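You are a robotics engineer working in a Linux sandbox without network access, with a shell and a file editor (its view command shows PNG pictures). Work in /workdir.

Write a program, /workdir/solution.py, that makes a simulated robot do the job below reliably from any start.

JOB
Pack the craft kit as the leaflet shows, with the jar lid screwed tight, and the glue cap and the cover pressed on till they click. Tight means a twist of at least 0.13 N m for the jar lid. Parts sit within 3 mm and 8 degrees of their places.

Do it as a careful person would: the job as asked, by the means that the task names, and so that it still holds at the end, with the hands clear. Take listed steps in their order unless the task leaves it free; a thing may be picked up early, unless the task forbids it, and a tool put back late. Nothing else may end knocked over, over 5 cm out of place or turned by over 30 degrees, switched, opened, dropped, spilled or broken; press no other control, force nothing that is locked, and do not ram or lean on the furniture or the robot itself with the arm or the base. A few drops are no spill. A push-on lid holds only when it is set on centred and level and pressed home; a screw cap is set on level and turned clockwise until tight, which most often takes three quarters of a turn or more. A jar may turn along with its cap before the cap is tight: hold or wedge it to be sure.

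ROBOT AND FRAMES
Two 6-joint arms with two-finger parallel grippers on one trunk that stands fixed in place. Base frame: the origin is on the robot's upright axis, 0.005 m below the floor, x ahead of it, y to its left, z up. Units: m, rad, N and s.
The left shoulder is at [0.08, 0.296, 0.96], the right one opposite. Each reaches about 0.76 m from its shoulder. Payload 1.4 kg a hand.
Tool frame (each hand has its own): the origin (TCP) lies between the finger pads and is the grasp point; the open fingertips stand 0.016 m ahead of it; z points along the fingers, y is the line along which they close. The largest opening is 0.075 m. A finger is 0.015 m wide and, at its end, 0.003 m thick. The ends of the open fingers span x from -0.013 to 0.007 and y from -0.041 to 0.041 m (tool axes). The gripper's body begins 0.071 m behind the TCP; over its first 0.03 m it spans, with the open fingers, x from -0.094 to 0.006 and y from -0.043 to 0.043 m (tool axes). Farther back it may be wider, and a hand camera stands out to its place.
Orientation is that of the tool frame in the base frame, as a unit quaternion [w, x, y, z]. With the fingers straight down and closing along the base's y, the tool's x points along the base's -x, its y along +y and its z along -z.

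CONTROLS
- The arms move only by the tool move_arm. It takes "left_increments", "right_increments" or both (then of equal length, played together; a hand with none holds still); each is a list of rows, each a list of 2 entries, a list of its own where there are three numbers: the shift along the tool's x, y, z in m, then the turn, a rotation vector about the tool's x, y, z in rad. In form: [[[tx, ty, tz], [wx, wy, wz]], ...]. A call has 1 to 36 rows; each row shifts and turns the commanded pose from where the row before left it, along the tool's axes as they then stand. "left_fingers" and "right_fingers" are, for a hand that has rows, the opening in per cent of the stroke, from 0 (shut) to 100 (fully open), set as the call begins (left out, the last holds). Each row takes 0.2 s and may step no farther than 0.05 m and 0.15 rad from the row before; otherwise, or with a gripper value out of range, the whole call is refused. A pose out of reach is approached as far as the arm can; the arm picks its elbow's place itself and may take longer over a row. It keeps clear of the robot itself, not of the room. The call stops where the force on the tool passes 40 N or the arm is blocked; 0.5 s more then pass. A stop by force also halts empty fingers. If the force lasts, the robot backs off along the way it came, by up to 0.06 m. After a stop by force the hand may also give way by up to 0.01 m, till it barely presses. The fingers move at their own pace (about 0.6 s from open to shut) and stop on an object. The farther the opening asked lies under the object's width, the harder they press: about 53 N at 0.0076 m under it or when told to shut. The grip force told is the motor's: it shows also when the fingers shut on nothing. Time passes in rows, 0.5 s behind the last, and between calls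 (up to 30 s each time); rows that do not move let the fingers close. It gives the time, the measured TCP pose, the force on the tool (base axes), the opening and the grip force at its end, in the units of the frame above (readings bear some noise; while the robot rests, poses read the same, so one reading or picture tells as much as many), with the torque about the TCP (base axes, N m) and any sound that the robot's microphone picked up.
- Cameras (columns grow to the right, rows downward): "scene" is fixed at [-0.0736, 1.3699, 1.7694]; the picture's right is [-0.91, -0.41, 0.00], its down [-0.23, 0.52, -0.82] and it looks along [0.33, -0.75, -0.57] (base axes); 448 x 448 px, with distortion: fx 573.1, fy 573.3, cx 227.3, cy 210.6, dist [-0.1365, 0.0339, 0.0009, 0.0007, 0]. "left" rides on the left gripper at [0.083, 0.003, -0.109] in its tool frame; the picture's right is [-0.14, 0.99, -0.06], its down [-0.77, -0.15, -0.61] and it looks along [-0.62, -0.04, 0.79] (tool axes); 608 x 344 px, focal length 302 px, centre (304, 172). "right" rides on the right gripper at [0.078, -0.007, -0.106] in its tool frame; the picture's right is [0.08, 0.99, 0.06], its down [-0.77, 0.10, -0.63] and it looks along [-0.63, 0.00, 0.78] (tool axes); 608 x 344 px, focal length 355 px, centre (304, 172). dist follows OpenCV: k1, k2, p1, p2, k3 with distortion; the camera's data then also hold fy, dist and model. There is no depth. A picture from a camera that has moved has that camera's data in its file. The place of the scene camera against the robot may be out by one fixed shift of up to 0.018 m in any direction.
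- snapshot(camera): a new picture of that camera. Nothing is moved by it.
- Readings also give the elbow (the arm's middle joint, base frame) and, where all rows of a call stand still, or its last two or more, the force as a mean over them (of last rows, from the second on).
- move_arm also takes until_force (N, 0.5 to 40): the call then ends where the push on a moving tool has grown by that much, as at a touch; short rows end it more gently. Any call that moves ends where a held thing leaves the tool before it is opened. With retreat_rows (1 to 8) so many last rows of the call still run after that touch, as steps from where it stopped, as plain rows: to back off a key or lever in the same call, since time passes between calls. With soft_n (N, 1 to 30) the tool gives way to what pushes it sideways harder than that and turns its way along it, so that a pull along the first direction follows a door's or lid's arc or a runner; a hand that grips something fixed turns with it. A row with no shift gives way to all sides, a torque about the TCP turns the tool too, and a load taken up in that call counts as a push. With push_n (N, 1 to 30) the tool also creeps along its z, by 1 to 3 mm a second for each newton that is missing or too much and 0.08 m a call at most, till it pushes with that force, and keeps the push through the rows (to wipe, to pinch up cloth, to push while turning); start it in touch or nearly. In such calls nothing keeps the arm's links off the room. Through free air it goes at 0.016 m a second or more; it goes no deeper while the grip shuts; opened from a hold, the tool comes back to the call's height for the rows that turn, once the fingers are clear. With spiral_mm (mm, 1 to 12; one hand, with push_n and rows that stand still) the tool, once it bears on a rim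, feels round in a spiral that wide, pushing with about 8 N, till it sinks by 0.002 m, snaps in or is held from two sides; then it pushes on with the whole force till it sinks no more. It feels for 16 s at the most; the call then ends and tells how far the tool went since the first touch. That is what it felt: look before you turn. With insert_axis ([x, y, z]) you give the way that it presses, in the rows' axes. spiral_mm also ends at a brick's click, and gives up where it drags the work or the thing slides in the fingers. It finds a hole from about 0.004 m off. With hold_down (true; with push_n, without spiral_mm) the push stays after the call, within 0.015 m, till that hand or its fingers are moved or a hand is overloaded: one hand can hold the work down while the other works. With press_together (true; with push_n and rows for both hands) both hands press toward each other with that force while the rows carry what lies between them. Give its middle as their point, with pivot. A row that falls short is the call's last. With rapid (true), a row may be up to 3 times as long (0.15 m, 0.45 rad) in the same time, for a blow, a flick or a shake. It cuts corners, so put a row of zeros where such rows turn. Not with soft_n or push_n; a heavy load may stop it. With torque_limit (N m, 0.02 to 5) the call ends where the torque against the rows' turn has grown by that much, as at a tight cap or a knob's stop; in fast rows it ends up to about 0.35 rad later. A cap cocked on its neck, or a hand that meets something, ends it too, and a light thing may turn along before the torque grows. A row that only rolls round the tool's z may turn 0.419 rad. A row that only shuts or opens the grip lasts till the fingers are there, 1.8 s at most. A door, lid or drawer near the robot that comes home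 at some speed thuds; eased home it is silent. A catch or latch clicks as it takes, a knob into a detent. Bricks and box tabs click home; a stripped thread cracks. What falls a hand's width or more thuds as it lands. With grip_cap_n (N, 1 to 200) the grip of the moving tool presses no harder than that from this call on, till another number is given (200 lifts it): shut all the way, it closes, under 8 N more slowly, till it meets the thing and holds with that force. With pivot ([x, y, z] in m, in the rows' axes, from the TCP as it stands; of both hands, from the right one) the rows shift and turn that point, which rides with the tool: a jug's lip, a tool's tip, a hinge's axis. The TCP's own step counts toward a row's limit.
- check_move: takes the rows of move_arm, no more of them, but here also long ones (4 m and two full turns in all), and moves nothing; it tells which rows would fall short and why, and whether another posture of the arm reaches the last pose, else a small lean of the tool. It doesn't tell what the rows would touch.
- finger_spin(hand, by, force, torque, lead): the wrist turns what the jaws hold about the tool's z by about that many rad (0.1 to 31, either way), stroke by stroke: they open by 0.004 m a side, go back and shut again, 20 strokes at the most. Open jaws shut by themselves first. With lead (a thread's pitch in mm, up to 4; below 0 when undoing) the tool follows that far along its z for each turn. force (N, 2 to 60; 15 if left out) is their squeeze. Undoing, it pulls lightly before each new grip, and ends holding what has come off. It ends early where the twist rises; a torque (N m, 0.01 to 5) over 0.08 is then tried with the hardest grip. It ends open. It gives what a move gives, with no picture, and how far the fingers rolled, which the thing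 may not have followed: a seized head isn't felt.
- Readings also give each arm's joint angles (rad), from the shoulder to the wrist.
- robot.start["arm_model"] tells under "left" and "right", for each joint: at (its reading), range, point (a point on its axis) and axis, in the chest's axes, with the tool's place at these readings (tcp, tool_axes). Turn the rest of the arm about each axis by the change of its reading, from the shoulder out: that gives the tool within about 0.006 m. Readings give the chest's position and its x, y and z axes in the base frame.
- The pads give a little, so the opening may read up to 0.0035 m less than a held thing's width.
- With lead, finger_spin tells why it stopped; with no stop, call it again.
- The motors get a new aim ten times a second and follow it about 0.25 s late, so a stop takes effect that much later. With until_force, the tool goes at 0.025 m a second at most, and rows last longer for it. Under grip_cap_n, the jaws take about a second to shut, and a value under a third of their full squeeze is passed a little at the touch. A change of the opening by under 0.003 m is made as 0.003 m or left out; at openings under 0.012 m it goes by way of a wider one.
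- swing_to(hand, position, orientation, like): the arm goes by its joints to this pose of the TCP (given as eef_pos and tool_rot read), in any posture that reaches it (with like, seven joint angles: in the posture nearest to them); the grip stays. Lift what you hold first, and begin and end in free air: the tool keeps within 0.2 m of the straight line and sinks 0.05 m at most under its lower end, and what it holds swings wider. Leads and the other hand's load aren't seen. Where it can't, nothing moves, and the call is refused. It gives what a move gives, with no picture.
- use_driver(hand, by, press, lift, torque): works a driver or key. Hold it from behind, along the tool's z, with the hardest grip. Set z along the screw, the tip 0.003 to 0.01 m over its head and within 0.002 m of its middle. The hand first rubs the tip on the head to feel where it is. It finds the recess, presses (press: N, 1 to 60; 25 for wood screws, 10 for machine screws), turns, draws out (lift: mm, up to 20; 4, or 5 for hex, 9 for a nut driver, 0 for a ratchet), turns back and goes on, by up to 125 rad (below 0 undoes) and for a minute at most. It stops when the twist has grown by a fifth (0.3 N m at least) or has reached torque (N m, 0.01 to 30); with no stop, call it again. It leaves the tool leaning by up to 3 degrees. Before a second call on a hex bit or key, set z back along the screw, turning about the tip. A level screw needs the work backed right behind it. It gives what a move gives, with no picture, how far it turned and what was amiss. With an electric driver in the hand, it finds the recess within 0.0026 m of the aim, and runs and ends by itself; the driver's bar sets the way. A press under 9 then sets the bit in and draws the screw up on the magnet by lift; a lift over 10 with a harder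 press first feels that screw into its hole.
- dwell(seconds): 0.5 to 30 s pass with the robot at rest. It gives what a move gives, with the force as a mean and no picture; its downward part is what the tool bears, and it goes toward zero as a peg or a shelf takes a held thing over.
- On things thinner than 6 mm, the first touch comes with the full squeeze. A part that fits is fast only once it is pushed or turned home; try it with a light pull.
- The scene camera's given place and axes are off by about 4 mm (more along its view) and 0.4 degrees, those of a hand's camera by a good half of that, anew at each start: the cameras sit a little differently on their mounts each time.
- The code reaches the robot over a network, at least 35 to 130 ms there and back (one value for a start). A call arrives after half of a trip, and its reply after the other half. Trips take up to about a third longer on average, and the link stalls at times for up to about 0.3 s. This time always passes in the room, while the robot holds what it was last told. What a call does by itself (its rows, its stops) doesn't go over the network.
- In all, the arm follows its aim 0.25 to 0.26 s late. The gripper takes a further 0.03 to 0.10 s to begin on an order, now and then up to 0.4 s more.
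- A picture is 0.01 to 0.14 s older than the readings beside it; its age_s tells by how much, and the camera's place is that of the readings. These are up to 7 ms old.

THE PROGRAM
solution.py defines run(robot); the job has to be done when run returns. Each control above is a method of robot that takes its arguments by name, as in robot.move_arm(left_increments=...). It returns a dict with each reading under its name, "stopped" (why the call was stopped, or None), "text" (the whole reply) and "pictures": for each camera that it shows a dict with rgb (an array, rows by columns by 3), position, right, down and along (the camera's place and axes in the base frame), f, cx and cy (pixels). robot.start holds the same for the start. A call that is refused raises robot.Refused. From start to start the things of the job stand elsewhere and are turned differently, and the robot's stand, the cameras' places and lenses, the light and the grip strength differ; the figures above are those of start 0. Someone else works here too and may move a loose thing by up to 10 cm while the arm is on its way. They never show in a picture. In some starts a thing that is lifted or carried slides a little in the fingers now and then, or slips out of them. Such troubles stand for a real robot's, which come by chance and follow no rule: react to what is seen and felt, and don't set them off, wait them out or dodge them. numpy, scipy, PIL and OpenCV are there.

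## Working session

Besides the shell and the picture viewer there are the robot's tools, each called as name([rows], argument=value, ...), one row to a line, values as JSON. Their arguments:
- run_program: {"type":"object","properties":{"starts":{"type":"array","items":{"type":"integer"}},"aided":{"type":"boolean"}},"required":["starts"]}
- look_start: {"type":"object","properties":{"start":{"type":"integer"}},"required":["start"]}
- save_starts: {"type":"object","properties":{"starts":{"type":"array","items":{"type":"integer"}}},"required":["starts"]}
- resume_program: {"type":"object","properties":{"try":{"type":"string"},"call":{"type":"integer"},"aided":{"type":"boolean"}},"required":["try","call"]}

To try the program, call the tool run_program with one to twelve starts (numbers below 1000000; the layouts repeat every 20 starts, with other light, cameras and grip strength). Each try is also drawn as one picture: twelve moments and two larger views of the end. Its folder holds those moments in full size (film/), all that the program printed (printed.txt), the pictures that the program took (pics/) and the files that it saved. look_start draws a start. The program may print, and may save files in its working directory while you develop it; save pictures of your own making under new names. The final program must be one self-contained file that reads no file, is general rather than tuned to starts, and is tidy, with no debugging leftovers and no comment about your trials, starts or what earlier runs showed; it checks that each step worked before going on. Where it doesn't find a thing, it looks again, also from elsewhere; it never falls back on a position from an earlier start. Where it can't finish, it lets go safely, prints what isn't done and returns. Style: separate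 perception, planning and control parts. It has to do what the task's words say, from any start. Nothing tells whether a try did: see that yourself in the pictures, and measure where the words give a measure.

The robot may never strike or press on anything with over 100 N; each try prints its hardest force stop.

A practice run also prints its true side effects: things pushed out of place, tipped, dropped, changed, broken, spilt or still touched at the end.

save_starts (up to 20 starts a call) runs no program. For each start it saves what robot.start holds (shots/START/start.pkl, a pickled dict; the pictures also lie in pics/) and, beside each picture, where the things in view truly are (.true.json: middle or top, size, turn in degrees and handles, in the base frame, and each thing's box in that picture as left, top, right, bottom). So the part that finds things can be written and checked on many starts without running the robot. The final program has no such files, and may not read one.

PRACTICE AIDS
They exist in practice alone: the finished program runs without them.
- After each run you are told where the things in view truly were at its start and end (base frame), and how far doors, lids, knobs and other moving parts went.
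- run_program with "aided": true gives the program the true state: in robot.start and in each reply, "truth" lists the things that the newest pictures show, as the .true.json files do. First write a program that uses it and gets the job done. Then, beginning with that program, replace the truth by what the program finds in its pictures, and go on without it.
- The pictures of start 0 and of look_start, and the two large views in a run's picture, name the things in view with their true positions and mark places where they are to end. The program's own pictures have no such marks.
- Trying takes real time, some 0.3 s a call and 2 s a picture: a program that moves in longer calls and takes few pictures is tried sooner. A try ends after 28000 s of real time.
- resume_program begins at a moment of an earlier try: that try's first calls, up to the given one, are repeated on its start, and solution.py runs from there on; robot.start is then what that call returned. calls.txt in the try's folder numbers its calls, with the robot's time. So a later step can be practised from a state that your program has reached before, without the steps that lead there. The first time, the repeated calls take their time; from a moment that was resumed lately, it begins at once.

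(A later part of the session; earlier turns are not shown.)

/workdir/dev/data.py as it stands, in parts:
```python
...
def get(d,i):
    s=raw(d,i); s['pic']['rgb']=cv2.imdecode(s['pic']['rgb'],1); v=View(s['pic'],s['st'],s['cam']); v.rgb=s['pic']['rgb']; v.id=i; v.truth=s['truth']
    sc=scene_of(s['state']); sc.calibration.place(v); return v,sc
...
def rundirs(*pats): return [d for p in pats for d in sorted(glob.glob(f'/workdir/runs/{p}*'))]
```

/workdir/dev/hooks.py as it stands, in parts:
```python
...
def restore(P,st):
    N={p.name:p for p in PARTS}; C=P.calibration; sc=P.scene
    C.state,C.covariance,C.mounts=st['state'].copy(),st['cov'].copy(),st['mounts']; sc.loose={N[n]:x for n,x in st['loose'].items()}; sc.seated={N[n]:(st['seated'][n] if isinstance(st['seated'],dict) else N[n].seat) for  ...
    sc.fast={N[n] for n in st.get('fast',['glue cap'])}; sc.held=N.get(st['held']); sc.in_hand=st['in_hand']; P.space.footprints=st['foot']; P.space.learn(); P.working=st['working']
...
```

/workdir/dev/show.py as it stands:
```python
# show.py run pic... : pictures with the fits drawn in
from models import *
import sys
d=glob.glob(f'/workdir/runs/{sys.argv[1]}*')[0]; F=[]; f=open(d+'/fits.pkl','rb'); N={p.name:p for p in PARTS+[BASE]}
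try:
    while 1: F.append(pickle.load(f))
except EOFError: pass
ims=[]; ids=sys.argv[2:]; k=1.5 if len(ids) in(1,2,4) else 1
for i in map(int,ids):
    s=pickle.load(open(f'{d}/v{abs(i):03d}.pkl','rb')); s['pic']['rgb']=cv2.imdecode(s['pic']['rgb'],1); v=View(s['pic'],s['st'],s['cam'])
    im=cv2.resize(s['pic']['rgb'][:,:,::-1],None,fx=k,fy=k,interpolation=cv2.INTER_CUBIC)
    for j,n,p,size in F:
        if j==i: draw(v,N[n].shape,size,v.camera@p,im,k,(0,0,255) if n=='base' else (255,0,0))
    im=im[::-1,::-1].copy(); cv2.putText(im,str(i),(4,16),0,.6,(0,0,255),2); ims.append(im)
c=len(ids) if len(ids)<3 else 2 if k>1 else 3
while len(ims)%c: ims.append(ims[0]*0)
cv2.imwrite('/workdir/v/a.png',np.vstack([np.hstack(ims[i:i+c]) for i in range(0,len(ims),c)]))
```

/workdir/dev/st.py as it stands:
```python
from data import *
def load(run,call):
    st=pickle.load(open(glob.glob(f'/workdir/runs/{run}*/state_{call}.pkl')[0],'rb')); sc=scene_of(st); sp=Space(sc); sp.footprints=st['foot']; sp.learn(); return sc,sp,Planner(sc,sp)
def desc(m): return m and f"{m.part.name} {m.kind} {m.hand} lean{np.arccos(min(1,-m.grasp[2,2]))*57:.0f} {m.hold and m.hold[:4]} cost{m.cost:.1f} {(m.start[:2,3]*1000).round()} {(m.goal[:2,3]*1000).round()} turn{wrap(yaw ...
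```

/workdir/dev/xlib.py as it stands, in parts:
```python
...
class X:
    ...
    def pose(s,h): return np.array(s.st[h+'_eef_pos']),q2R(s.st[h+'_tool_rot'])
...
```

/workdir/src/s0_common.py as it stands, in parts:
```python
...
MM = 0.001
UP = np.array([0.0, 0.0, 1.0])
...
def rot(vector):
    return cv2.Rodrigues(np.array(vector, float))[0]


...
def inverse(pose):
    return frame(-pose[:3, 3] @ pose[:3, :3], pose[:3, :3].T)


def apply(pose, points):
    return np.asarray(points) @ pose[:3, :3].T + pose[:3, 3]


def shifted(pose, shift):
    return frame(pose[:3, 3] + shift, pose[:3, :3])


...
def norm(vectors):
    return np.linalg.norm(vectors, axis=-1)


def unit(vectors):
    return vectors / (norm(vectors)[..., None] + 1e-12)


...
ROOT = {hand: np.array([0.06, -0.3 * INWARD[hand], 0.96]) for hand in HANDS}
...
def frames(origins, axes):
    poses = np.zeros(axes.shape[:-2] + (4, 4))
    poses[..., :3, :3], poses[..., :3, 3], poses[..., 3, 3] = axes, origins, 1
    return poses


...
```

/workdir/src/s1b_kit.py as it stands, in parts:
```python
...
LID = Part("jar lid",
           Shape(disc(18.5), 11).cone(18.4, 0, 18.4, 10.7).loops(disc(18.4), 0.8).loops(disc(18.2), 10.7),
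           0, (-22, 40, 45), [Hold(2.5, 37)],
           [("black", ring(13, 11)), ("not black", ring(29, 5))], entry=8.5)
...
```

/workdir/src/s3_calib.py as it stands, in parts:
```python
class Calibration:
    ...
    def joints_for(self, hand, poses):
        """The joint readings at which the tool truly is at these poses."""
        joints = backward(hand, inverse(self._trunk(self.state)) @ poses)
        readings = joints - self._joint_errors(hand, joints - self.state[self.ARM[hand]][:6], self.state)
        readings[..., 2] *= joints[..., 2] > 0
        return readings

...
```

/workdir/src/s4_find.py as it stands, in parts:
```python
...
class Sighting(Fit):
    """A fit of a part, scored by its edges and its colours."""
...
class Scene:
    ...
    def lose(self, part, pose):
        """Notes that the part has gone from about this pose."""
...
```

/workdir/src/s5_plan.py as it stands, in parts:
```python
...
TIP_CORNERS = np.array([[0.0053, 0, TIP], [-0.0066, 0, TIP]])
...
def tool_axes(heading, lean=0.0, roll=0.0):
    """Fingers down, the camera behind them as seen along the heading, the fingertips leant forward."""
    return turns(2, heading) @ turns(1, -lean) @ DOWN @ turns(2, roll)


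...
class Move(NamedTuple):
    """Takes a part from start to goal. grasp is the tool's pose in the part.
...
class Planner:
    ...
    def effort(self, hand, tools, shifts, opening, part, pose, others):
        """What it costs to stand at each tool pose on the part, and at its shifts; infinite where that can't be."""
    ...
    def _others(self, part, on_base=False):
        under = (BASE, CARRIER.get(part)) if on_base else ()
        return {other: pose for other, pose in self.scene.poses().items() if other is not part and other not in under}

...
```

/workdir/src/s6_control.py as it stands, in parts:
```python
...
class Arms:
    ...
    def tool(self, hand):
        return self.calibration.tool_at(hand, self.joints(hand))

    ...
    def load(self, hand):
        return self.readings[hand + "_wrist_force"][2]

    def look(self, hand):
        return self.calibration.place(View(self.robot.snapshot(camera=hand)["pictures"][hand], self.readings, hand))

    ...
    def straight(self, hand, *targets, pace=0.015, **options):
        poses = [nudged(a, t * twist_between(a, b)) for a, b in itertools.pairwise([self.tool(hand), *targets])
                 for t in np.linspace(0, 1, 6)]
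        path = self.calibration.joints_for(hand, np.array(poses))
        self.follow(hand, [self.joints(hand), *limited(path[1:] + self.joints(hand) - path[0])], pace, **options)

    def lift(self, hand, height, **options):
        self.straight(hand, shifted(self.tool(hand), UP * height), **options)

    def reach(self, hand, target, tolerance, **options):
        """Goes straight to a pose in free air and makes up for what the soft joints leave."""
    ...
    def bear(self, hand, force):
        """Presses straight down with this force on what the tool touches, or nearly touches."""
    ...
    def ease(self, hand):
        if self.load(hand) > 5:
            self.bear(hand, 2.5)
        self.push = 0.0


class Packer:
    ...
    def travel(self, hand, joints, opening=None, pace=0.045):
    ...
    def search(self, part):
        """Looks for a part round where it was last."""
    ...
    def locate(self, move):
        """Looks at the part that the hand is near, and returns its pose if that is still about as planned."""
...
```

```bash
cd /workdir/dev; for r in 024_start100 029_start120 031_start158; do n=$(grep -n "MOVE.*lid drag" ../runs/$r/log.txt | head -1 | cut -d: -f1); ./ctx $r "$n,$((n+24))" lid; done; cat > t_x.py <<'E'
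from st import *
import re
np.set_printoptions(suppress=True,precision=2,linewidth=200)
for d in rundirs('024_start100','029_start120','031_start160','031_start158','029_start138','024_start118'):
    L=open(d+'/log.txt').read().split('\n'); n=0
    for k,l in enumerate(L):
        if 'lid drag' in l and n<3:
            i=int(next(re.search(r'fit (\d+) jar lid',x)[1] for x in L[k:] if re.search(r'fit (\d+) jar lid',x))); v,sc=get(d,i); n+=1
            print(d[-12:],i,'up in tool',v.tool[2,:3],l[-42:])
E
python t_x.py
```

```text
MOVE @369 jar lid drag right lean59 wNone cost7.8 [ 775.2 -138.8] [ 745.9 -145.4] cpu73
 #370 move r n28 t572.6 [ 769.5 -132.1 808.3] F [-8.5 -1.9 2.7] Mz -0.01 o 0.0 
 fit 123 jar lid q0.74 c0.68 sh1.00 n127 [-0.8 -3.9 -2.3 0.1 0.2 0. ]
 #372 move r n9 t575.1 [ 769.6 -138.4 782.7] F [ 4.3 1.9 -0.1] Mz 0.0 o 0.0 
 #373 move r n2 t576.1 [ 768.6 -137.2 781.6] F [-7.9 -1.2 2. ] Mz -0.06 o 0.0 
 #374 move r n5 t577.6 [ 767.7 -137.5 778.4] F [-0.5 -0.6 2. ] Mz -0.01 o 0.0 
 #375 move r n5 t579.2 [ 767.5 -136.8 777.1] F [4.3 0.7 4.7] Mz 0.07 o 0.0 
 #376 move r n10 t581.8 [ 740.4 -143.6 777.5] F [5.6 1.2 1.3] Mz 0.03 o 0.0 
 #377 move r n9 t584.1 [ 730.3 -146. 796.7] F [-0.3 0. -1.7] Mz 0.01 o 0.0 
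 #378 move r n25 t589.8 [ 518.6 -163.2 938.3] F [-6.1 -0.7 -1. ] Mz 0.04 o 0.0039 
 FIND {'jar lid': [746.0, -149.0]}
MOVE @379 jar lid drag right lean50 wNone cost6.2 [ 745.9 -149.4] [ 716.6 -155.9] cpu76
 #380 move r n29 t598.2 [ 763.8 -134.2 804.5] F [0.1 0.3 1.5] Mz -0.04 o 0.0 
 fit 125 jar lid q0.74 c0.93 sh1.00 n124 [-0.6 2.7 -1.7 0. 0. 0. ]
 #382 move r n8 t600.5 [ 761.4 -131.2 779.5] F [-8. -2.3 1.8] Mz -0.02 o 0.0 
 #383 move r n5 t602.1 [ 760.6 -131.6 775.5] F [7. 2.2 0.2] Mz -0.02 o 0.0 
 #384 move r n5 t603.6 [ 759.6 -131.7 772.9] F [-5. -1.7 6.5] Mz 0.03 o 0.0 
 #385 move r n10 t606.2 [ 731. -137.6 773.8] F [4.9 0.9 2.4] Mz 0.05 o 0.0 
 #386 move r n9 t608.6 [ 718.8 -143.2 789.6] F [-1.2 0.1 -2. ] Mz 0.0 o 0.0 
 #387 move r n29 t615.1 [ 519.3 -163.7 936.5] F [2.6 0.3 0.9] Mz 0.02 o 0.0039 
 FIND {'jar lid': [707.0, -158.0]}
MOVE @386 jar lid drag right lean59 wNone cost8.6 [ 775.3 -140.2] [ 750.2 -123.8] cpu87
 #387 move l n11 t608.7 [ 243.3 270.2 1041.1] F [-0.4 -0.4 -1.8] Mz 0.02 o 0.0202 
 #388 move r n19 t613.2 [ 768.3 -133.2 800.7] F [-9.5 -2.4 2.4] Mz -0.05 o 0.0 
 fit 142 jar lid q0.75 c0.67 sh1.00 n129 [-0.7 -0.2 -0.4 -0.1 0.1 -0. ]
 #390 move r n8 t615.7 [ 769.1 -133.9 783.3] F [-8.4 -1.1 2.6] Mz -0.03 o 0.0 
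 #391 move r n2 t616.7 [ 768.3 -134.8 780.4] F [ 6.9 1.4 -1.8] Mz -0.05 o 0.0 
 #392 move r n5 t618.4 [ 768. -134.9 777. ] F [5.5 1.4 4.2] Mz -0.09 o 0.0 
 #393 move r n10 t621.0 [ 744.7 -122. 777.6] F [ 7.2 -0.5 1.6] Mz 0.02 o 0.0 
 #394 move r n9 t623.4 [ 732.4 -123. 792.6] F [-0.7 -0.7 -1.6] Mz 0.01 o 0.0 
 #395 move r n12 t626.6 [ 516.5 -152.8 938.6] F [4.9 2.7 1.1] Mz 0.0 o 0.0041 
 FIND {'jar lid': [751.0, -129.0]}
MOVE @396 jar lid drag right lean59 wNone cost7.0 [ 751.3 -129.1] [ 721.6 -124.4] cpu89
 #397 move r n13 t632.1 [ 765.5 -120.7 803. ] F [ 0.9 -0.1 0.1] Mz -0.02 o 0.0 
 fit 144 jar lid q0.73 c0.74 sh1.00 n126 [-0.5 -3.5 -0.1 -0.1 0. -0. ]
 #399 move r n8 t634.5 [ 762.3 -121.5 780.9] F [ 2.5 -0.1 1. ] Mz 0.0 o 0.0 
 #400 move r n2 t635.6 [ 764.1 -121.5 782.5] F [-7.3 -1.8 1.6] Mz -0.01 o 0.0 
 #401 move r n5 t637.2 [ 763. -122. 777.] F [-5.9 -2.2 2.3] Mz 0.0 o 0.0 
 #402 move r n5 t638.9 [ 762.9 -122. 775.6] F [-6.4 -0.6 4.7] Mz -0.01 o 0.0 
 #403 move r n10 t641.5 [ 734.6 -119.2 776.2] F [6.6 0.6 1.8] Mz 0.0 o 0.0 
 #404 move r n9 t644.0 [ 727.1 -121. 798.6] F [ 3.2 2.1 -2.3] Mz 0.02 o 0.0 
 #405 move r n12 t647.2 [ 515.6 -153.5 936.4] F [4.8 2.4 0.4] Mz -0.03 o 0.0041 
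MOVE @382 jar lid drag left lean46 wNone cost7.5 [175. 226.7] [200.3 210.6] cpu95
 #383 move l n21 t593.0 [184. 214.4 790.3] F [ 2. -0.1 -1.4] Mz -0.03 o 0.0 
 fit 134 jar lid q0.63 c0.67 sh0.88 n109 [-1.4 0.4 0.9 0. -0. -0. ]
 #385 move l n8 t595.3 [182. 213.5 768.7] F [-1.2 -0.7 1.9] Mz 0.01 o 0.0 
 #386 move l n5 t596.9 [181.6 213.2 768.4] F [-1.5 1.7 3.8] Mz -0.01 o 0.0 
 #387 move l n10 t599.5 [211.1 196.2 762.9] F [0. 0.5 1.2] Mz -0.03 o 0.0 
 #388 move l n9 t601.8 [213.5 196.2 801.8] F [-0.8 -0.4 -1.8] Mz -0.02 o 0.0 
 #389 move l n30 t608.5 [272.9 204.2 937.2] F [ 2.2 -0.8 0.5] Mz 0.0 o 0.0041 
 FIND {'jar lid': None}
 #391 move l n9 t611.6 [264.4 150.9 937.4] F [0.4 0.8 0.4] Mz 0.02 o 0.0041 
 FIND {'jar lid': [175.0, 227.0]}
MOVE @392 jar lid drag left lean46 wNone cost7.5 [174.9 226.8] [200.2 210.6] cpu102
 #393 move l n35 t625.3 [183.5 215.2 790.1] F [ 1.5 -0.7 -1.6] Mz -0.04 o 0.0 
 fit 137 jar lid q0.61 c0.65 sh0.94 n116 [-0.4 -0.2 1. 0.1 0.1 -0. ]
 #395 move l n8 t627.6 [183.8 213.3 768.6] F [-0.9 0.4 1.4] Mz -0.02 o 0.0 
 #396 move l n5 t629.2 [184.5 213.5 767.4] F [-1.6 1.1 3.2] Mz -0.02 o 0.0 
 #397 move l n10 t631.8 [212.5 197.7 764.1] F [-0.8 0.2 1.9] Mz -0.06 o 0.0 
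 #398 move l n9 t634.1 [215.3 196.8 801.8] F [ 1.7 -0.2 -0.8] Mz -0.02 o 0.0 
 #399 move l n30 t640.8 [274.7 204.8 936.5] F [ 1.7 -0.5 0.1] Mz 0.02 o 0.0041 
024_start100 123 up in tool [-0.6  -0.62 -0.5 ] t7.8 [ 775.2 -138.8] [ 745.9 -145.4] cpu73
024_start100 125 up in tool [-0.06 -0.77 -0.63] t6.2 [ 745.9 -149.4] [ 716.6 -155.9] cpu76
024_start100 127 up in tool [-0.05 -0.66 -0.75] t6.5 [ 706.7 -157.6] [ 681.7 -141.1] cpu78
029_start120 142 up in tool [-0.6  -0.62 -0.5 ] t8.6 [ 775.3 -140.2] [ 750.2 -123.8] cpu87
029_start120 144 up in tool [-0.6  -0.62 -0.51] t7.0 [ 751.3 -129.1] [ 721.6 -124.4] cpu89
029_start120 146 up in tool [-0.06 -0.71 -0.7 ] t6.0 [ 716.3 -131.5] [ 687.3 -138.9] cpu92
031_start160 139 up in tool [-0.6   0.61 -0.51] t8.1 [ 772.2 -142.6] [ 742.9 -149. ] cpu96
031_start160 141 up in tool [-0.6   0.62 -0.51] ost8.2 [ 775.3 -143.6] [ 746. -150.] cpu97
031_start160 143 up in tool [-0.6   0.62 -0.51] t8.2 [ 775.7 -143.5] [ 746.4 -149.9] cpu99
031_start158 134 up in tool [ 0.05  0.71 -0.7 ]  cost7.5 [175.  226.7] [200.3 210.6] cpu95
031_start158 137 up in tool [ 0.05  0.72 -0.69] cost7.5 [174.9 226.8] [200.2 210.6] cpu102
029_start138 138 up in tool [ 0.46  0.47 -0.75]  cost7.4 [175.8 227.6] [201.3 211.7] cpu90
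024_start118 134 up in tool [ 0.6   0.01 -0.8 ]  cost7.4 [175.4 227.4] [200.8 211.5] cpu86
```

```bash
cd /workdir/dev; cat x_res.py; sed -n '64,85p' hooks.py | cut -c1-260; cat build.py; ls ../runs/031_start160 | grep -v "^v[0-9]\|state_"
```

```text
def MAIN(P):
    import glob
    run_,call=open('/workdir/dev/resume.txt').read().split()
    restore(P,pickle.load(open(glob.glob(f'/workdir/runs/{run_}*')[0]+f'/state_{call}.pkl','rb'))); _H['n']=int(call)
    P.begin=lambda:None; P.pack()
_wrap(Packer,'execute',lambda s,r,m:m.kind in('seat','screw','press') and LOG(' DONE',m.part.name,TRUE(m.part),*([round(s.screwed,1),LID in s.scene.fast]*(m.kind=='screw'))))
_wrap(Scene,'observe_seated',lambda s,r,v,p,b:LOG(' seated' if r else ' DOUBT',p.name,r,TRUE(p)))
_wrap(Scene,'fingertips_over',lambda s,r,*a:LOG(f' gauge tips {r*1000:.1f}'))
_wrap(Fit,'departure',lambda s,r:LOG(f'    dep {r:.2f}'))
_si=Setback.__init__
def _sb(s,*a): LOG('SETBACK' if 'torque grew' not in a[0] else ' torque',*a); _si(s,*a)
Setback.__init__=_sb
def restore(P,st):
    N={p.name:p for p in PARTS}; C=P.calibration; sc=P.scene
    C.state,C.covariance,C.mounts=st['state'].copy(),st['cov'].copy(),st['mounts']; sc.loose={N[n]:x for n,x in st['loose'].items()}; sc.seated={N[n]:(st['seated'][n] if isinstance(st['seated'],dict) else N[n].seat) for n in st['seated']}; sc.base_found=True
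    sc.fast={N[n] for n in st.get('fast',['glue cap'])}; sc.held=N.get(st['held']); sc.in_hand=st['in_hand']; P.space.footprints=st['foot']; P.space.learn(); P.working=st['working']
def MAIN(P): P.pack()
def run(robot):
    _H.update(n=0,pic=0,f=None,depth=0); P=_H['P']=Packer(_R(robot))
    try: MAIN(P)
    except Exception: LOG('CRASH',traceback.format_exc()); print(traceback.format_exc()[-400:])
    LOG('END',[p.name for p in P.scene.undone()],f'cpu{time.process_time():.0f}')
import glob,sys
s=''.join(open(f).read() for f in sorted(glob.glob('/workdir/src/s*.py')))
if len(sys.argv)<2 or sys.argv[1]!='final':
    for f in ['hooks']+sys.argv[1:]: s+=f"\nexec(compile(open('/workdir/dev/{f}.py').read(),'{f}','exec'))\n"
open('/workdir/solution.py','w').write(s)
calls.txt
film
film.png
fits.pkl
follow.pkl
log.txt
pics
printed.txt
solution.py
```

```bash
cd /workdir/dev; cat > x_drag.py <<'E'
def MAIN(P):
    import glob
    run_,call=open('/workdir/dev/resume.txt').read().split()
    restore(P,pickle.load(open(glob.glob(f'/workdir/runs/{run_}*')[0]+f'/state_{call}.pkl','rb'))); _H['n']=int(call)
    sc,pl,arms=P.scene,P.planner,P.arms; hand='right'
    for rolls,psi,past,angle,length,force in eval(open('/workdir/dev/drags.txt').read()):
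        start=sc.loose[LID]; away=(start[:3,3]-ROOT[hand])*[1,1,0]
        swing, lean, roll = (a.ravel() for a in np.meshgrid([-0.3, -0.15, 0, 0.15, 0.3], np.arange(0.6, 1.4, 0.02), rolls))
        axes = tool_axes(np.arctan2(away[1], away[0]) + swing, lean, roll)
        corners = np.einsum("nij,nj->ni", axes, TIP_CORNERS[(axes[:, 2] @ TIP_CORNERS.T).argmin(1)])
        touch=start[:3,3]+(UP*11+(18.5+past)*rot(UP*psi)@unit(away))*sc.size; pull=-length*rot(UP*angle)@unit(away); tools=frames(touch-corners,axes)
        c=pl.effort(hand,tools,[UP*0.025,pull],0,LID,start,pl._others(LID))+lean; k=c.argmin()
        if c[k]==np.inf: print('no'); continue
        move=Move(0,LID,hand,None,inverse(start)@tools[k],start,shifted(start,pull),'drag')
        P.travel(hand, P.calibration.joints_for(hand, shifted(move.start @ move.grasp, UP * 0.025)), 0.0)
        tool=P.locate(move)@move.grasp
        arms.reach(hand, shifted(tool, UP * 0.003), 0.0015, pace=0.005); arms.bear(hand, force); dz=(arms.tool(hand)-tool)[2,3]
        arms.straight(hand, shifted(arms.tool(hand), pull), pace=0.005); f=arms.load(hand); arms.ease(hand); arms.lift(hand, 0.04, pace=0.01, rest=2)
        sc.lose(LID,move.goal); P.search(LID); end=sc.loose[LID]
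        print(psi,past,angle,force,'roll',roll[k],'swing',swing[k],'lean %.2f'%lean[k],'dz %.1f'%(dz*1000),'f',f,'moved',((end-start)[:2,3]*1000).round(),'r %.3f -> %.3f'%(norm(away),norm((end[:3,3]-ROOT[hand])[:2])))
E
echo 031_start160 379 > resume.txt; echo "[([0.8],0,-14,0,0.02,12),([-0.8],0,-14,0,0.02,12),([0.8],0,-14,0,0.02,5),([-0.8],0,-14,0,0.02,5),([1.5],0,-14,0,0.02,5),([-1.5],0,-14,0,0.02,5),([0.4],0,-14,0,0.02,5),([-0.4],0,-14,0,0.02,5)]" > drags.txt; python build.py x_drag
```

```text
(no output)
```

resume_program(try="031_start160", call=379, aided=true)

```text
start 160: the program ran to its end; ended at 657 s after 29 calls; force stops 0; side effects: none; picture: runs/032_start160/film.png
truly, at the start (base frame, m): kit base middle [0.588, 0.074, 0.764], turned -92.0 degrees; chalk pastel middle [0.464, 0.04, 0.752], turned -100.0 degrees; chalk pastel middle [0.415, -0.121, 0.752], turned 105.0 degrees; chalk pastel middle [0.414, 0.426, 0.752], turned 3.0 degrees; chalk pastel middle [0.472, 0.243, 0.752], turned -157.0 degrees; glue bottle middle [0.67, 0.228, 0.773], turned 165.0 degrees; glitter jar middle [0.417, 0.175, 0.765], turned -108.0 degrees; yarn spool middle [0.345, 0.202, 0.765], turned -150.0 degrees; sticker roll middle [0.47, -0.014, 0.754], turned 114.0 degrees; stamp block middle [0.578, 0.331, 0.758], turned -127.0 degrees; bottle cap middle [0.363, -0.214, 0.754], turned -15.0 degrees; jar lid middle [0.78, -0.135, 0.75], turned 38.0 degrees; kit cover middle [0.546, -0.215, 0.793], turned -65.0 degrees; jupiter ball middle [0.536, 0.598, 0.78], turned -100.0 degrees
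truly, at the end (base frame, m): kit base middle [0.401, 0.058, 0.764], turned -86.0 degrees; chalk pastel middle [0.369, 0.144, 0.762], turned -86.0 degrees; chalk pastel middle [0.372, 0.112, 0.762], turned -86.0 degrees; chalk pastel middle [0.374, 0.081, 0.762], turned 94.0 degrees; chalk pastel middle [0.377, 0.05, 0.762], turned -86.0 degrees; glue bottle middle [0.433, 0.142, 0.783], turned 125.0 degrees; glitter jar middle [0.437, 0.082, 0.775], turned -86.0 degrees; yarn spool middle [0.442, 0.023, 0.781], turned -134.0 degrees; sticker roll middle [0.406, -0.022, 0.771], turned 84.0 degrees; stamp block middle [0.366, 0.012, 0.767], turned 94.0 degrees; bottle cap middle [0.433, 0.142, 0.807], turned 40.0 degrees; jar lid middle [0.788, -0.134, 0.75], turned 39.0 degrees; kit cover middle [0.541, -0.217, 0.793], turned -66.0 degrees; leaflet middle [0.85, 0.134, 0.888], turned -85.0 degrees
0 -14 0 12 roll 0.8 swing -0.3 lean 1.04 dz -6.2 f 7.8 moved [ 3. -0.] r 0.729 -> 0.733
0 -14 0 12 roll -0.8 swing 0.15 lean 1.06 dz -6.8 f 7.2 moved [6. 0.] r 0.733 -> 0.739
no
no
no
no
no
no
```

```bash
cd /workdir/dev; R="[-1.3,-1.1,-.9,.9,1.1,1.3]"; echo "[($R,0.9,4,1.0,0.04,5),($R,-0.6,4,-0.7,0.04,5),($R,0,4,0,0.04,5)]" > drags.txt
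```

```text
(no output)
```

resume_program(try="031_start160", call=379, aided=true)

```text
start 160: the program ran to its end; ended at 622 s after 10 calls; force stops 0; side effects: none; picture: runs/033_start160/film.png
truly, at the start (base frame, m): kit base middle [0.588, 0.074, 0.764], turned -92.0 degrees; chalk pastel middle [0.464, 0.04, 0.752], turned -100.0 degrees; chalk pastel middle [0.415, -0.121, 0.752], turned 105.0 degrees; chalk pastel middle [0.414, 0.426, 0.752], turned 3.0 degrees; chalk pastel middle [0.472, 0.243, 0.752], turned -157.0 degrees; glue bottle middle [0.67, 0.228, 0.773], turned 165.0 degrees; glitter jar middle [0.417, 0.175, 0.765], turned -108.0 degrees; yarn spool middle [0.345, 0.202, 0.765], turned -150.0 degrees; sticker roll middle [0.47, -0.014, 0.754], turned 114.0 degrees; stamp block middle [0.578, 0.331, 0.758], turned -127.0 degrees; bottle cap middle [0.363, -0.214, 0.754], turned -15.0 degrees; jar lid middle [0.78, -0.135, 0.75], turned 38.0 degrees; kit cover middle [0.546, -0.215, 0.793], turned -65.0 degrees; jupiter ball middle [0.536, 0.598, 0.78], turned -100.0 degrees
truly, at the end (base frame, m): kit base middle [0.401, 0.058, 0.764], turned -86.0 degrees; chalk pastel middle [0.369, 0.144, 0.762], turned -86.0 degrees; chalk pastel middle [0.372, 0.112, 0.762], turned -86.0 degrees; chalk pastel middle [0.374, 0.081, 0.762], turned 94.0 degrees; chalk pastel middle [0.377, 0.05, 0.762], turned -86.0 degrees; glue bottle middle [0.433, 0.142, 0.783], turned 125.0 degrees; glitter jar middle [0.437, 0.082, 0.775], turned -86.0 degrees; yarn spool middle [0.442, 0.023, 0.781], turned -134.0 degrees; sticker roll middle [0.406, -0.022, 0.771], turned 84.0 degrees; stamp block middle [0.366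, 0.012, 0.767], turned 94.0 degrees; bottle cap middle [0.433, 0.142, 0.807], turned 40.0 degrees; jar lid middle [0.785, -0.149, 0.75], turned 52.0 degrees; kit cover middle [0.541, -0.217, 0.793], turned -66.0 degrees; leaflet middle [0.85, 0.134, 0.888], turned -85.0 degrees
0.9 4 1.0 5 roll -0.9 swing 0.15 lean 1.10 dz -11.1 f -0.8 moved [  6. -14.] r 0.729 -> 0.732
no
no
```

```bash
cd /workdir/dev; ls ../runs | tail -3; cat ../runs/033_start160/log.txt | cut -c1-140 | head -30; ls ../runs/033_start160/film
```

```text
031_start160
032_start160
033_start160
  #380 move l n11 t599.7 [ 245.5  272.2 1041.9] F [ 0.  -1.2 -2. ] Mz 0.04 o 0.02  
  #381 move r n19 t604.2 [ 773.5 -119.4  801.4] F [ 3.8  0.8 -0.5] Mz -0.03 o 0.0  
  #382 pic 1
    fit 1 jar lid q0.72 c0.53 sh1.00 n129 [ 1.6  1.1 -1.6  0.   0.  -0. ]
  #383 move r n8 t606.7 [ 775.3 -114.1  779.2] F [-3.9 -0.7 -0.1] Mz 0.02 o 0.0  
  #384 move r n5 t608.3 [ 773.5 -113.3  774.5] F [5.5 1.3 0.9] Mz 0.01 o 0.0  
  #385 move r n5 t609.9 [ 769.7 -114.7  766.5] F [4.4 1.6 4.1] Mz 0.01 o 0.0  
  #386 move r n12 t613.0 [ 756.  -141.1  767.6] F [ 7.6  5.6 -0.8] Mz -0.02 o 0.0  
  #387 move r n9 t615.4 [ 748.7 -152.   787. ] F [-1.7 -0.1 -1.2] Mz 0.04 o 0.0  
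  #388 move r n29 t622.0 [ 537.7 -159.2  935. ] F [-5.6 -1.7 -1.4] Mz 0.01 o 0.004  
  #389 pic 2
 FIND {'jar lid': [778.0, -157.0]}
END ['jar lid', 'cover'] cpu1
00_594s.png
01_594s.png
02_594s.png
03_594s.png
04_594s.png
05_594s.png
06_622s.png
07_622s.png
08_622s.png
09_622s.png
10_622s.png
11_622s.png
```

```bash
cd /workdir/dev; cat > t_x.py <<'E'
from st import *
np.set_printoptions(suppress=True,precision=3,linewidth=200)
sc,sp,pl=load('031_start160',379); start=sc.loose[LID]; hand='right'
away=(start[:3,3]-ROOT[hand])*[1,1,0]
for swing in np.arange(-0.9,0.91,0.15):
  lean, roll = (a.ravel() for a in np.meshgrid(np.arange(0.8, 1.4, 0.02), np.arange(-2,2.01,0.1)))
  axes = tool_axes(np.arctan2(away[1], away[0]) + swing, lean, roll)
  corners = np.einsum("nij,nj->ni", axes, TIP_CORNERS[(axes[:, 2] @ TIP_CORNERS.T).argmin(1)]); best=None
  for r in np.arange(-0.04,0.04,0.002):
    c=pl.effort(hand,frames(start[:3,3]+UP*5*MM+r*unit(away)-corners,axes),[UP*0.025],0,LID,start,{}); k=c.argmin()
    if c[k]<np.inf: best=(round(norm(away)+r,3),c[k].round(2),lean[k].round(2),roll[k].round(1))
  print(round(swing,2),*(best or ()))
E
python t_x.py; sed -n '88,163p' ../src/s0_common.py
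```

```text
-0.9 0.697 1.36 1.08 1.1
-0.75 0.717 1.07 1.04 1.2
-0.6 0.733 0.98 1.08 1.1
-0.45 0.741 0.82 1.08 1.1
-0.3 0.745 0.73 1.08 1.1
-0.15 0.743 0.87 1.08 1.1
0.0 0.739 0.61 1.1 -1.0
0.15 0.745 0.78 1.1 -1.0
0.3 0.745 2.55 1.0 -1.5
0.45 0.741 4.09 1.0 -1.5
0.6 0.733 5.47 1.0 -1.5
0.75 0.717 6.6 1.02 -1.3
0.9 0.697 7.71 1.08 -1.1
    """Signed distance to a rectangle with round corners that lies about the origin."""
    a, b = np.abs(x) - length / 2 + radius, np.abs(y) - width / 2 + radius
    return np.hypot(np.maximum(a, 0), np.maximum(b, 0)) + np.minimum(np.maximum(a, b), 0) - radius


def tool_reading(readings, hand):
    w, *vector = readings[hand + "_tool_rot"]
    vector = np.array(vector)
    return frame(readings[hand + "_eef_pos"], rot(unit(vector) * 2 * np.arctan2(norm(vector), w)))


# ======================================================================================
# Arm kinematics. Joints: yaw, shoulder, elbow, wrist pitch, wrist side, roll.
# ======================================================================================

INWARD = {"left": -1, "right": 1}
ROOT = {hand: np.array([0.06, -0.3 * INWARD[hand], 0.96]) for hand in HANDS}
SHOULDER, UPPER_ARM, FOREARM, WRIST, HAND, TCP_OFFSET, ELBOW_ZERO = 0.02, 0.264, 0.2522, 0.0739, 0.1664, 0.044, 0.24
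JOINT_LIMITS = np.array([[-1.6, -1.2, 0.12, -1.52, -1.45, -2.03], [1.6, 2.0, 2.7, 1.52, 1.45, 2.03]])
JOINT_STIFFNESS = np.array([250, 380, 300, 25, 20, 9])


def turns(axis, angles):
    """Rotation matrices about the x, y or z axis (0, 1, 2) for an array of angles."""
    i, j = (axis + 1) % 3, (axis + 2) % 3
    result = np.zeros(np.shape(angles) + (3, 3))
    result[..., axis, axis] = 1
    result[..., i, i] = result[..., j, j] = np.cos(angles)
    result[..., j, i], result[..., i, j] = np.sin(angles), -np.sin(angles)
    return result


def frames(origins, axes):
    poses = np.zeros(axes.shape[:-2] + (4, 4))
    poses[..., :3, :3], poses[..., :3, 3], poses[..., 3, 3] = axes, origins, 1
    return poses


def forward(hand, joints):
    """Tool poses, and the places of shoulder, elbow and both wrist joints, for an array of postures."""
    yaw, shoulder, elbow, pitch, side, roll = np.moveaxis(joints, -1, 0)
    heading, pitch = turns(2, yaw), shoulder + elbow + ELBOW_ZERO + pitch
    chain = [ROOT[hand] + SHOULDER * heading[..., 0]]
    for length, angle in ((UPPER_ARM, shoulder), (FOREARM, shoulder + elbow), (WRIST, pitch)):
        chain.append(chain[-1] + length * (heading @ turns(1, angle))[..., 2])
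    axes = heading @ turns(1, pitch) @ turns(0, -side) @ turns(2, roll)
    return frames(chain[-1] + axes @ [TCP_OFFSET, 0, HAND], axes), np.stack(chain, -2)


def limited(joints, least_elbow=JOINT_LIMITS[0, 2]):
    """The nearest postures within the joints' limits; an arm that is too straight draws back along its length."""
    bend = np.maximum(least_elbow - joints[..., 2:3], 0)
    return np.clip(joints + bend * [0, -0.5, 1, -0.5, 0, 0], *JOINT_LIMITS)


def give(hand, joints):
    """How far each joint's aim has to lie beyond its reading for the tool to press straight down with 1 N."""
    heights = forward(hand, joints[..., None, :] + 1e-4 * np.eye(7, 6))[0][..., 2, 3]
    return (heights[..., 6:] - heights[..., :6]) / 1e-4 / JOINT_STIFFNESS


def backward(hand, poses):
    """Postures for an array of tool poses; out of reach the elbow comes out straight."""
    wrist = poses[..., :3, 3] - poses[..., :3, :3] @ [TCP_OFFSET, 0, HAND] - ROOT[hand]
    yaw = np.arctan2(wrist[..., 1], wrist[..., 0])
    axes = turns(2, -yaw) @ poses[..., :3, :3]
    side = np.arcsin(np.clip(axes[..., 1, 2], -1, 1))
    pitch = np.arctan2(axes[..., 0, 2], axes[..., 2, 2]) % (2 * np.pi)
    out, up = norm(wrist[..., :2]) - SHOULDER - WRIST * np.sin(pitch), wrist[..., 2] - WRIST * np.cos(pitch)
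    elbow = np.arccos(np.clip((out**2 + up**2 - UPPER_ARM**2 - FOREARM**2) / (2 * UPPER_ARM * FOREARM), -1, 1))
    shoulder = np.arctan2(out, up) - np.arctan2(FOREARM * np.sin(elbow), UPPER_ARM + FOREARM * np.cos(elbow))
    rest = turns(0, side) @ turns(1, -pitch) @ axes
    roll = np.arctan2(rest[..., 1, 0], rest[..., 0, 0])
    return np.stack([yaw, shoulder, elbow, pitch - shoulder - elbow - ELBOW_ZERO, side, roll], -1)
```

```bash
cd /workdir/dev; python - <<'E'
s=open('x_drag.py').read()
s=s.replace('for rolls,psi','for swings,psi').replace('[-0.3, -0.15, 0, 0.15, 0.3], np.arange(0.6, 1.4, 0.02), rolls','swings, np.arange(0.6, 1.4, 0.02), [-1.5,-1.1,1.1,1.5]').replace('UP*11+','UP*(11 if force else 5)+')
s=s.replace('arms.reach(hand, shifted(tool, UP * 0.003), 0.0015, pace=0.005); arms.bear(hand, force);','arms.reach(hand, shifted(tool, UP * 0.003*bool(force)), 0.0015, pace=0.005); force and arms.bear(hand, force);')
open('x_drag.py','w').write(s)
E
echo "[([-.45],1.15,6,1.1,0.04,0),([-.45],1.15,6,0.8,0.04,0),([.45],-1.15,6,-1.1,0.04,0),([-.6],1.35,6,1.1,0.04,0),([-.45],1.15,6,1.3,0.04,0)]" > drags.txt
```

```text
(no output)
```

resume_program(try="031_start160", call=379, aided=true)

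```text
start 160: the program ran to its end; ended at 597 s after 0 calls; force stops 0; side effects: the hand isn't clear of ck glue cap; picture: runs/034_start160/film.png
truly, at the start (base frame, m): kit base middle [0.588, 0.074, 0.764], turned -92.0 degrees; chalk pastel middle [0.464, 0.04, 0.752], turned -100.0 degrees; chalk pastel middle [0.415, -0.121, 0.752], turned 105.0 degrees; chalk pastel middle [0.414, 0.426, 0.752], turned 3.0 degrees; chalk pastel middle [0.472, 0.243, 0.752], turned -157.0 degrees; glue bottle middle [0.67, 0.228, 0.773], turned 165.0 degrees; glitter jar middle [0.417, 0.175, 0.765], turned -108.0 degrees; yarn spool middle [0.345, 0.202, 0.765], turned -150.0 degrees; sticker roll middle [0.47, -0.014, 0.754], turned 114.0 degrees; stamp block middle [0.578, 0.331, 0.758], turned -127.0 degrees; bottle cap middle [0.363, -0.214, 0.754], turned -15.0 degrees; jar lid middle [0.78, -0.135, 0.75], turned 38.0 degrees; kit cover middle [0.546, -0.215, 0.793], turned -65.0 degrees; jupiter ball middle [0.536, 0.598, 0.78], turned -100.0 degrees
truly, at the end (base frame, m): kit base middle [0.401, 0.058, 0.764], turned -86.0 degrees; chalk pastel middle [0.369, 0.144, 0.762], turned -86.0 degrees; chalk pastel middle [0.372, 0.112, 0.762], turned -86.0 degrees; chalk pastel middle [0.374, 0.081, 0.762], turned 94.0 degrees; chalk pastel middle [0.377, 0.05, 0.762], turned -86.0 degrees; glue bottle middle [0.433, 0.142, 0.783], turned 125.0 degrees; glitter jar middle [0.437, 0.082, 0.775], turned -86.0 degrees; yarn spool middle [0.442, 0.023, 0.781], turned -134.0 degrees; sticker roll middle [0.406, -0.022, 0.771], turned 84.0 degrees; stamp block middle [0.366, 0.012, 0.767], turned 94.0 degrees; bottle cap middle [0.433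, 0.142, 0.807], turned 40.0 degrees; jar lid middle [0.78, -0.135, 0.75], turned 38.0 degrees; kit cover middle [0.546, -0.215, 0.793], turned -65.0 degrees; leaflet middle [0.85, 0.134, 0.888], turned -85.0 degrees
no
no
no
no
no
```

```bash
cd /workdir/dev; cat > t_x.py <<'E'
from st import *
np.set_printoptions(suppress=True,precision=3,linewidth=200)
sc,sp,pl=load('031_start160',379); start=sc.loose[LID]; hand='right'
away=(start[:3,3]-ROOT[hand])*[1,1,0]
for others in ({},pl._others(LID)):
 for swing in (-.6,-.45,-.3,-.15,.15,.3,.45,.6):
  lean, roll = (a.ravel() for a in np.meshgrid(np.arange(0.8, 1.4, 0.02), np.arange(-2,2.01,0.1)))
  axes = tool_axes(np.arctan2(away[1], away[0]) + swing, lean, roll)
  corners = np.einsum("nij,nj->ni", axes, TIP_CORNERS[(axes[:, 2] @ TIP_CORNERS.T).argmin(1)]); best=None
  for psi in np.arange(1.6,0,-0.1)*-np.sign(swing):
    c=pl.effort(hand,frames(start[:3,3]+(UP*5+24*rot(UP*psi)@unit(away))*sc.size-corners,axes),[UP*0.025,-0.04*rot(UP*np.sign(psi))@unit(away)],0,LID,start,others); k=c.argmin()
    if c[k]<np.inf: best=(round(psi,3),c[k].round(2),lean[k].round(2),roll[k].round(1))
  print(round(swing,2),*(best or ()))
E
python t_x.py
```

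```text
-0.6 1.5 1.15 1.0 1.5
-0.45 1.1 0.86 1.08 1.1
-0.3 0.8 0.79 1.08 1.1
-0.15 0.9 0.92 1.08 1.1
0.15 -0.8 1.89 1.1 -1.0
0.3 -0.8 3.9 1.0 -1.5
0.45 -1.1 5.69 1.0 -1.5
0.6 -1.5 7.28 1.0 -1.5
-0.6
-0.45 1.4 1.76 1.04 1.0
-0.3 1.3 1.38 1.02 1.0
-0.15 1.3 1.62 1.02 1.0
0.15 -1.1 2.65 1.06 -1.0
0.3 -1.2 4.35 1.06 -0.9
0.45 -1.5 6.22 1.02 -1.0
0.6
```

```bash
cd /workdir/dev; sed -i 's/\[-1.5,-1.1,1.1,1.5\]/[-1.5,-1.0,1.0,1.5]/' x_drag.py; echo "[([-.45],1.45,6,1.0,0.04,0),([-.45],1.3,6,1.3,0.04,0),([.3],-1.2,6,-1.1,0.04,0),([-.3],1.0,6,1.0,0.04,0),([-.45],1.15,6,0.8,0.04,0)]" > drags.txt
```

```text
(no output)
```

resume_program(try="031_start160", call=379, aided=true)

```text
start 160: the program ran to its end; ended at 617 s after 9 calls; force stops 0; side effects: none; picture: runs/035_start160/film.png
truly, at the start (base frame, m): kit base middle [0.588, 0.074, 0.764], turned -92.0 degrees; chalk pastel middle [0.464, 0.04, 0.752], turned -100.0 degrees; chalk pastel middle [0.415, -0.121, 0.752], turned 105.0 degrees; chalk pastel middle [0.414, 0.426, 0.752], turned 3.0 degrees; chalk pastel middle [0.472, 0.243, 0.752], turned -157.0 degrees; glue bottle middle [0.67, 0.228, 0.773], turned 165.0 degrees; glitter jar middle [0.417, 0.175, 0.765], turned -108.0 degrees; yarn spool middle [0.345, 0.202, 0.765], turned -150.0 degrees; sticker roll middle [0.47, -0.014, 0.754], turned 114.0 degrees; stamp block middle [0.578, 0.331, 0.758], turned -127.0 degrees; bottle cap middle [0.363, -0.214, 0.754], turned -15.0 degrees; jar lid middle [0.78, -0.135, 0.75], turned 38.0 degrees; kit cover middle [0.546, -0.215, 0.793], turned -65.0 degrees; jupiter ball middle [0.536, 0.598, 0.78], turned -100.0 degrees
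truly, at the end (base frame, m): kit base middle [0.401, 0.058, 0.764], turned -86.0 degrees; chalk pastel middle [0.369, 0.144, 0.762], turned -86.0 degrees; chalk pastel middle [0.372, 0.112, 0.762], turned -86.0 degrees; chalk pastel middle [0.374, 0.081, 0.762], turned 94.0 degrees; chalk pastel middle [0.377, 0.05, 0.762], turned -86.0 degrees; glue bottle middle [0.433, 0.142, 0.783], turned 125.0 degrees; glitter jar middle [0.437, 0.082, 0.775], turned -86.0 degrees; yarn spool middle [0.442, 0.023, 0.781], turned -134.0 degrees; sticker roll middle [0.406, -0.022, 0.771], turned 84.0 degrees; stamp block middle [0.366, 0.012, 0.767], turned 94.0 degrees; bottle cap middle [0.433, 0.142, 0.807], turned 40.0 degrees; jar lid middle [0.785, -0.145, 0.75], turned 40.0 degrees; kit cover middle [0.546, -0.215, 0.793], turned -65.0 degrees; leaflet middle [0.85, 0.134, 0.888], turned -85.0 degrees
1.45 6 1.0 0 roll 1.0 swing -0.45 lean 1.04 dz -1.4 f -2.6 moved [  7. -10.] r 0.729 -> 0.734
no
no
no
no
```

```bash
cd /workdir/dev; python - <<'E'
s=open('x_drag.py').read()
s=s.replace("        arms.straight(hand, shifted(arms.tool(hand), pull), pace=0.005);","""        for part_ in range(4):
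            v=arms.look(hand); s_=Sighting(v,LID,sc.size,sc.loose[LID],[.01,.01,.005,.02,.02,.1],(),30); sc.loose[LID]=s_.pose
            print('tip',((apply(v.tool,TIP_CORNERS)-s_.pose[:3,3])@rot(UP*np.arctan2(away[1],away[0]))*1000).round(1).tolist(),round(s_.quality,2),(s_.pose[:3,3]*1000).round(1))
            arms.straight(hand, shifted(arms.tool(hand), pull/4), pace=0.005,rest=2)
        pass;""")
open('x_drag.py','w').write(s)
E
echo "[([-.45],1.45,6,1.0,0.04,0)]" > drags.txt
```

```text
(no output)
```

resume_program(try="031_start160", call=379, aided=true)

```text
start 160: the program ran to its end; ended at 623 s after 16 calls; force stops 0; side effects: none; picture: runs/036_start160/film.png
truly, at the start (base frame, m): kit base middle [0.588, 0.074, 0.764], turned -92.0 degrees; chalk pastel middle [0.464, 0.04, 0.752], turned -100.0 degrees; chalk pastel middle [0.415, -0.121, 0.752], turned 105.0 degrees; chalk pastel middle [0.414, 0.426, 0.752], turned 3.0 degrees; chalk pastel middle [0.472, 0.243, 0.752], turned -157.0 degrees; glue bottle middle [0.67, 0.228, 0.773], turned 165.0 degrees; glitter jar middle [0.417, 0.175, 0.765], turned -108.0 degrees; yarn spool middle [0.345, 0.202, 0.765], turned -150.0 degrees; sticker roll middle [0.47, -0.014, 0.754], turned 114.0 degrees; stamp block middle [0.578, 0.331, 0.758], turned -127.0 degrees; bottle cap middle [0.363, -0.214, 0.754], turned -15.0 degrees; jar lid middle [0.78, -0.135, 0.75], turned 38.0 degrees; kit cover middle [0.546, -0.215, 0.793], turned -65.0 degrees; jupiter ball middle [0.536, 0.598, 0.78], turned -100.0 degrees
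truly, at the end (base frame, m): kit base middle [0.401, 0.058, 0.764], turned -86.0 degrees; chalk pastel middle [0.369, 0.144, 0.762], turned -86.0 degrees; chalk pastel middle [0.372, 0.112, 0.762], turned -86.0 degrees; chalk pastel middle [0.374, 0.081, 0.762], turned 94.0 degrees; chalk pastel middle [0.377, 0.05, 0.762], turned -86.0 degrees; glue bottle middle [0.433, 0.142, 0.783], turned 125.0 degrees; glitter jar middle [0.437, 0.082, 0.775], turned -86.0 degrees; yarn spool middle [0.442, 0.023, 0.781], turned -134.0 degrees; sticker roll middle [0.406, -0.022, 0.771], turned 84.0 degrees; stamp block middle [0.366, 0.012, 0.767], turned 94.0 degrees; bottle cap middle [0.433, 0.142, 0.807], turned 40.0 degrees; jar lid middle [0.784, -0.146, 0.75], turned 39.0 degrees; kit cover middle [0.546, -0.215, 0.793], turned -65.0 degrees; leaflet middle [0.85, 0.134, 0.888], turned -85.0 degrees
tip [[4.9, 21.0, 0.2], [3.4, 10.5, 5.8]] 0.65 [ 769.7 -138.6  744.7]
tip [[2.0, 11.4, 0.1], [0.6, 0.9, 5.6]] 0.57 [ 767.  -136.   744.9]
tip [[-0.8, 14.8, 0.6], [-2.2, 4.3, 6.1]] 0.77 [ 766.7 -146.9  744.4]
tip [[-5.3, 6.0, 0.5], [-6.6, -4.4, 6.0]] 0.84 [ 765.7 -147.4  744.6]
1.45 6 1.0 0 roll 1.0 swing -0.45 lean 1.04 dz -1.5 f -1.9 moved [  6. -11.] r 0.729 -> 0.733
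```

```bash
cd /workdir/dev; python show.py 036 1 2 3 4 5 -6
```

```text
(no output)
```

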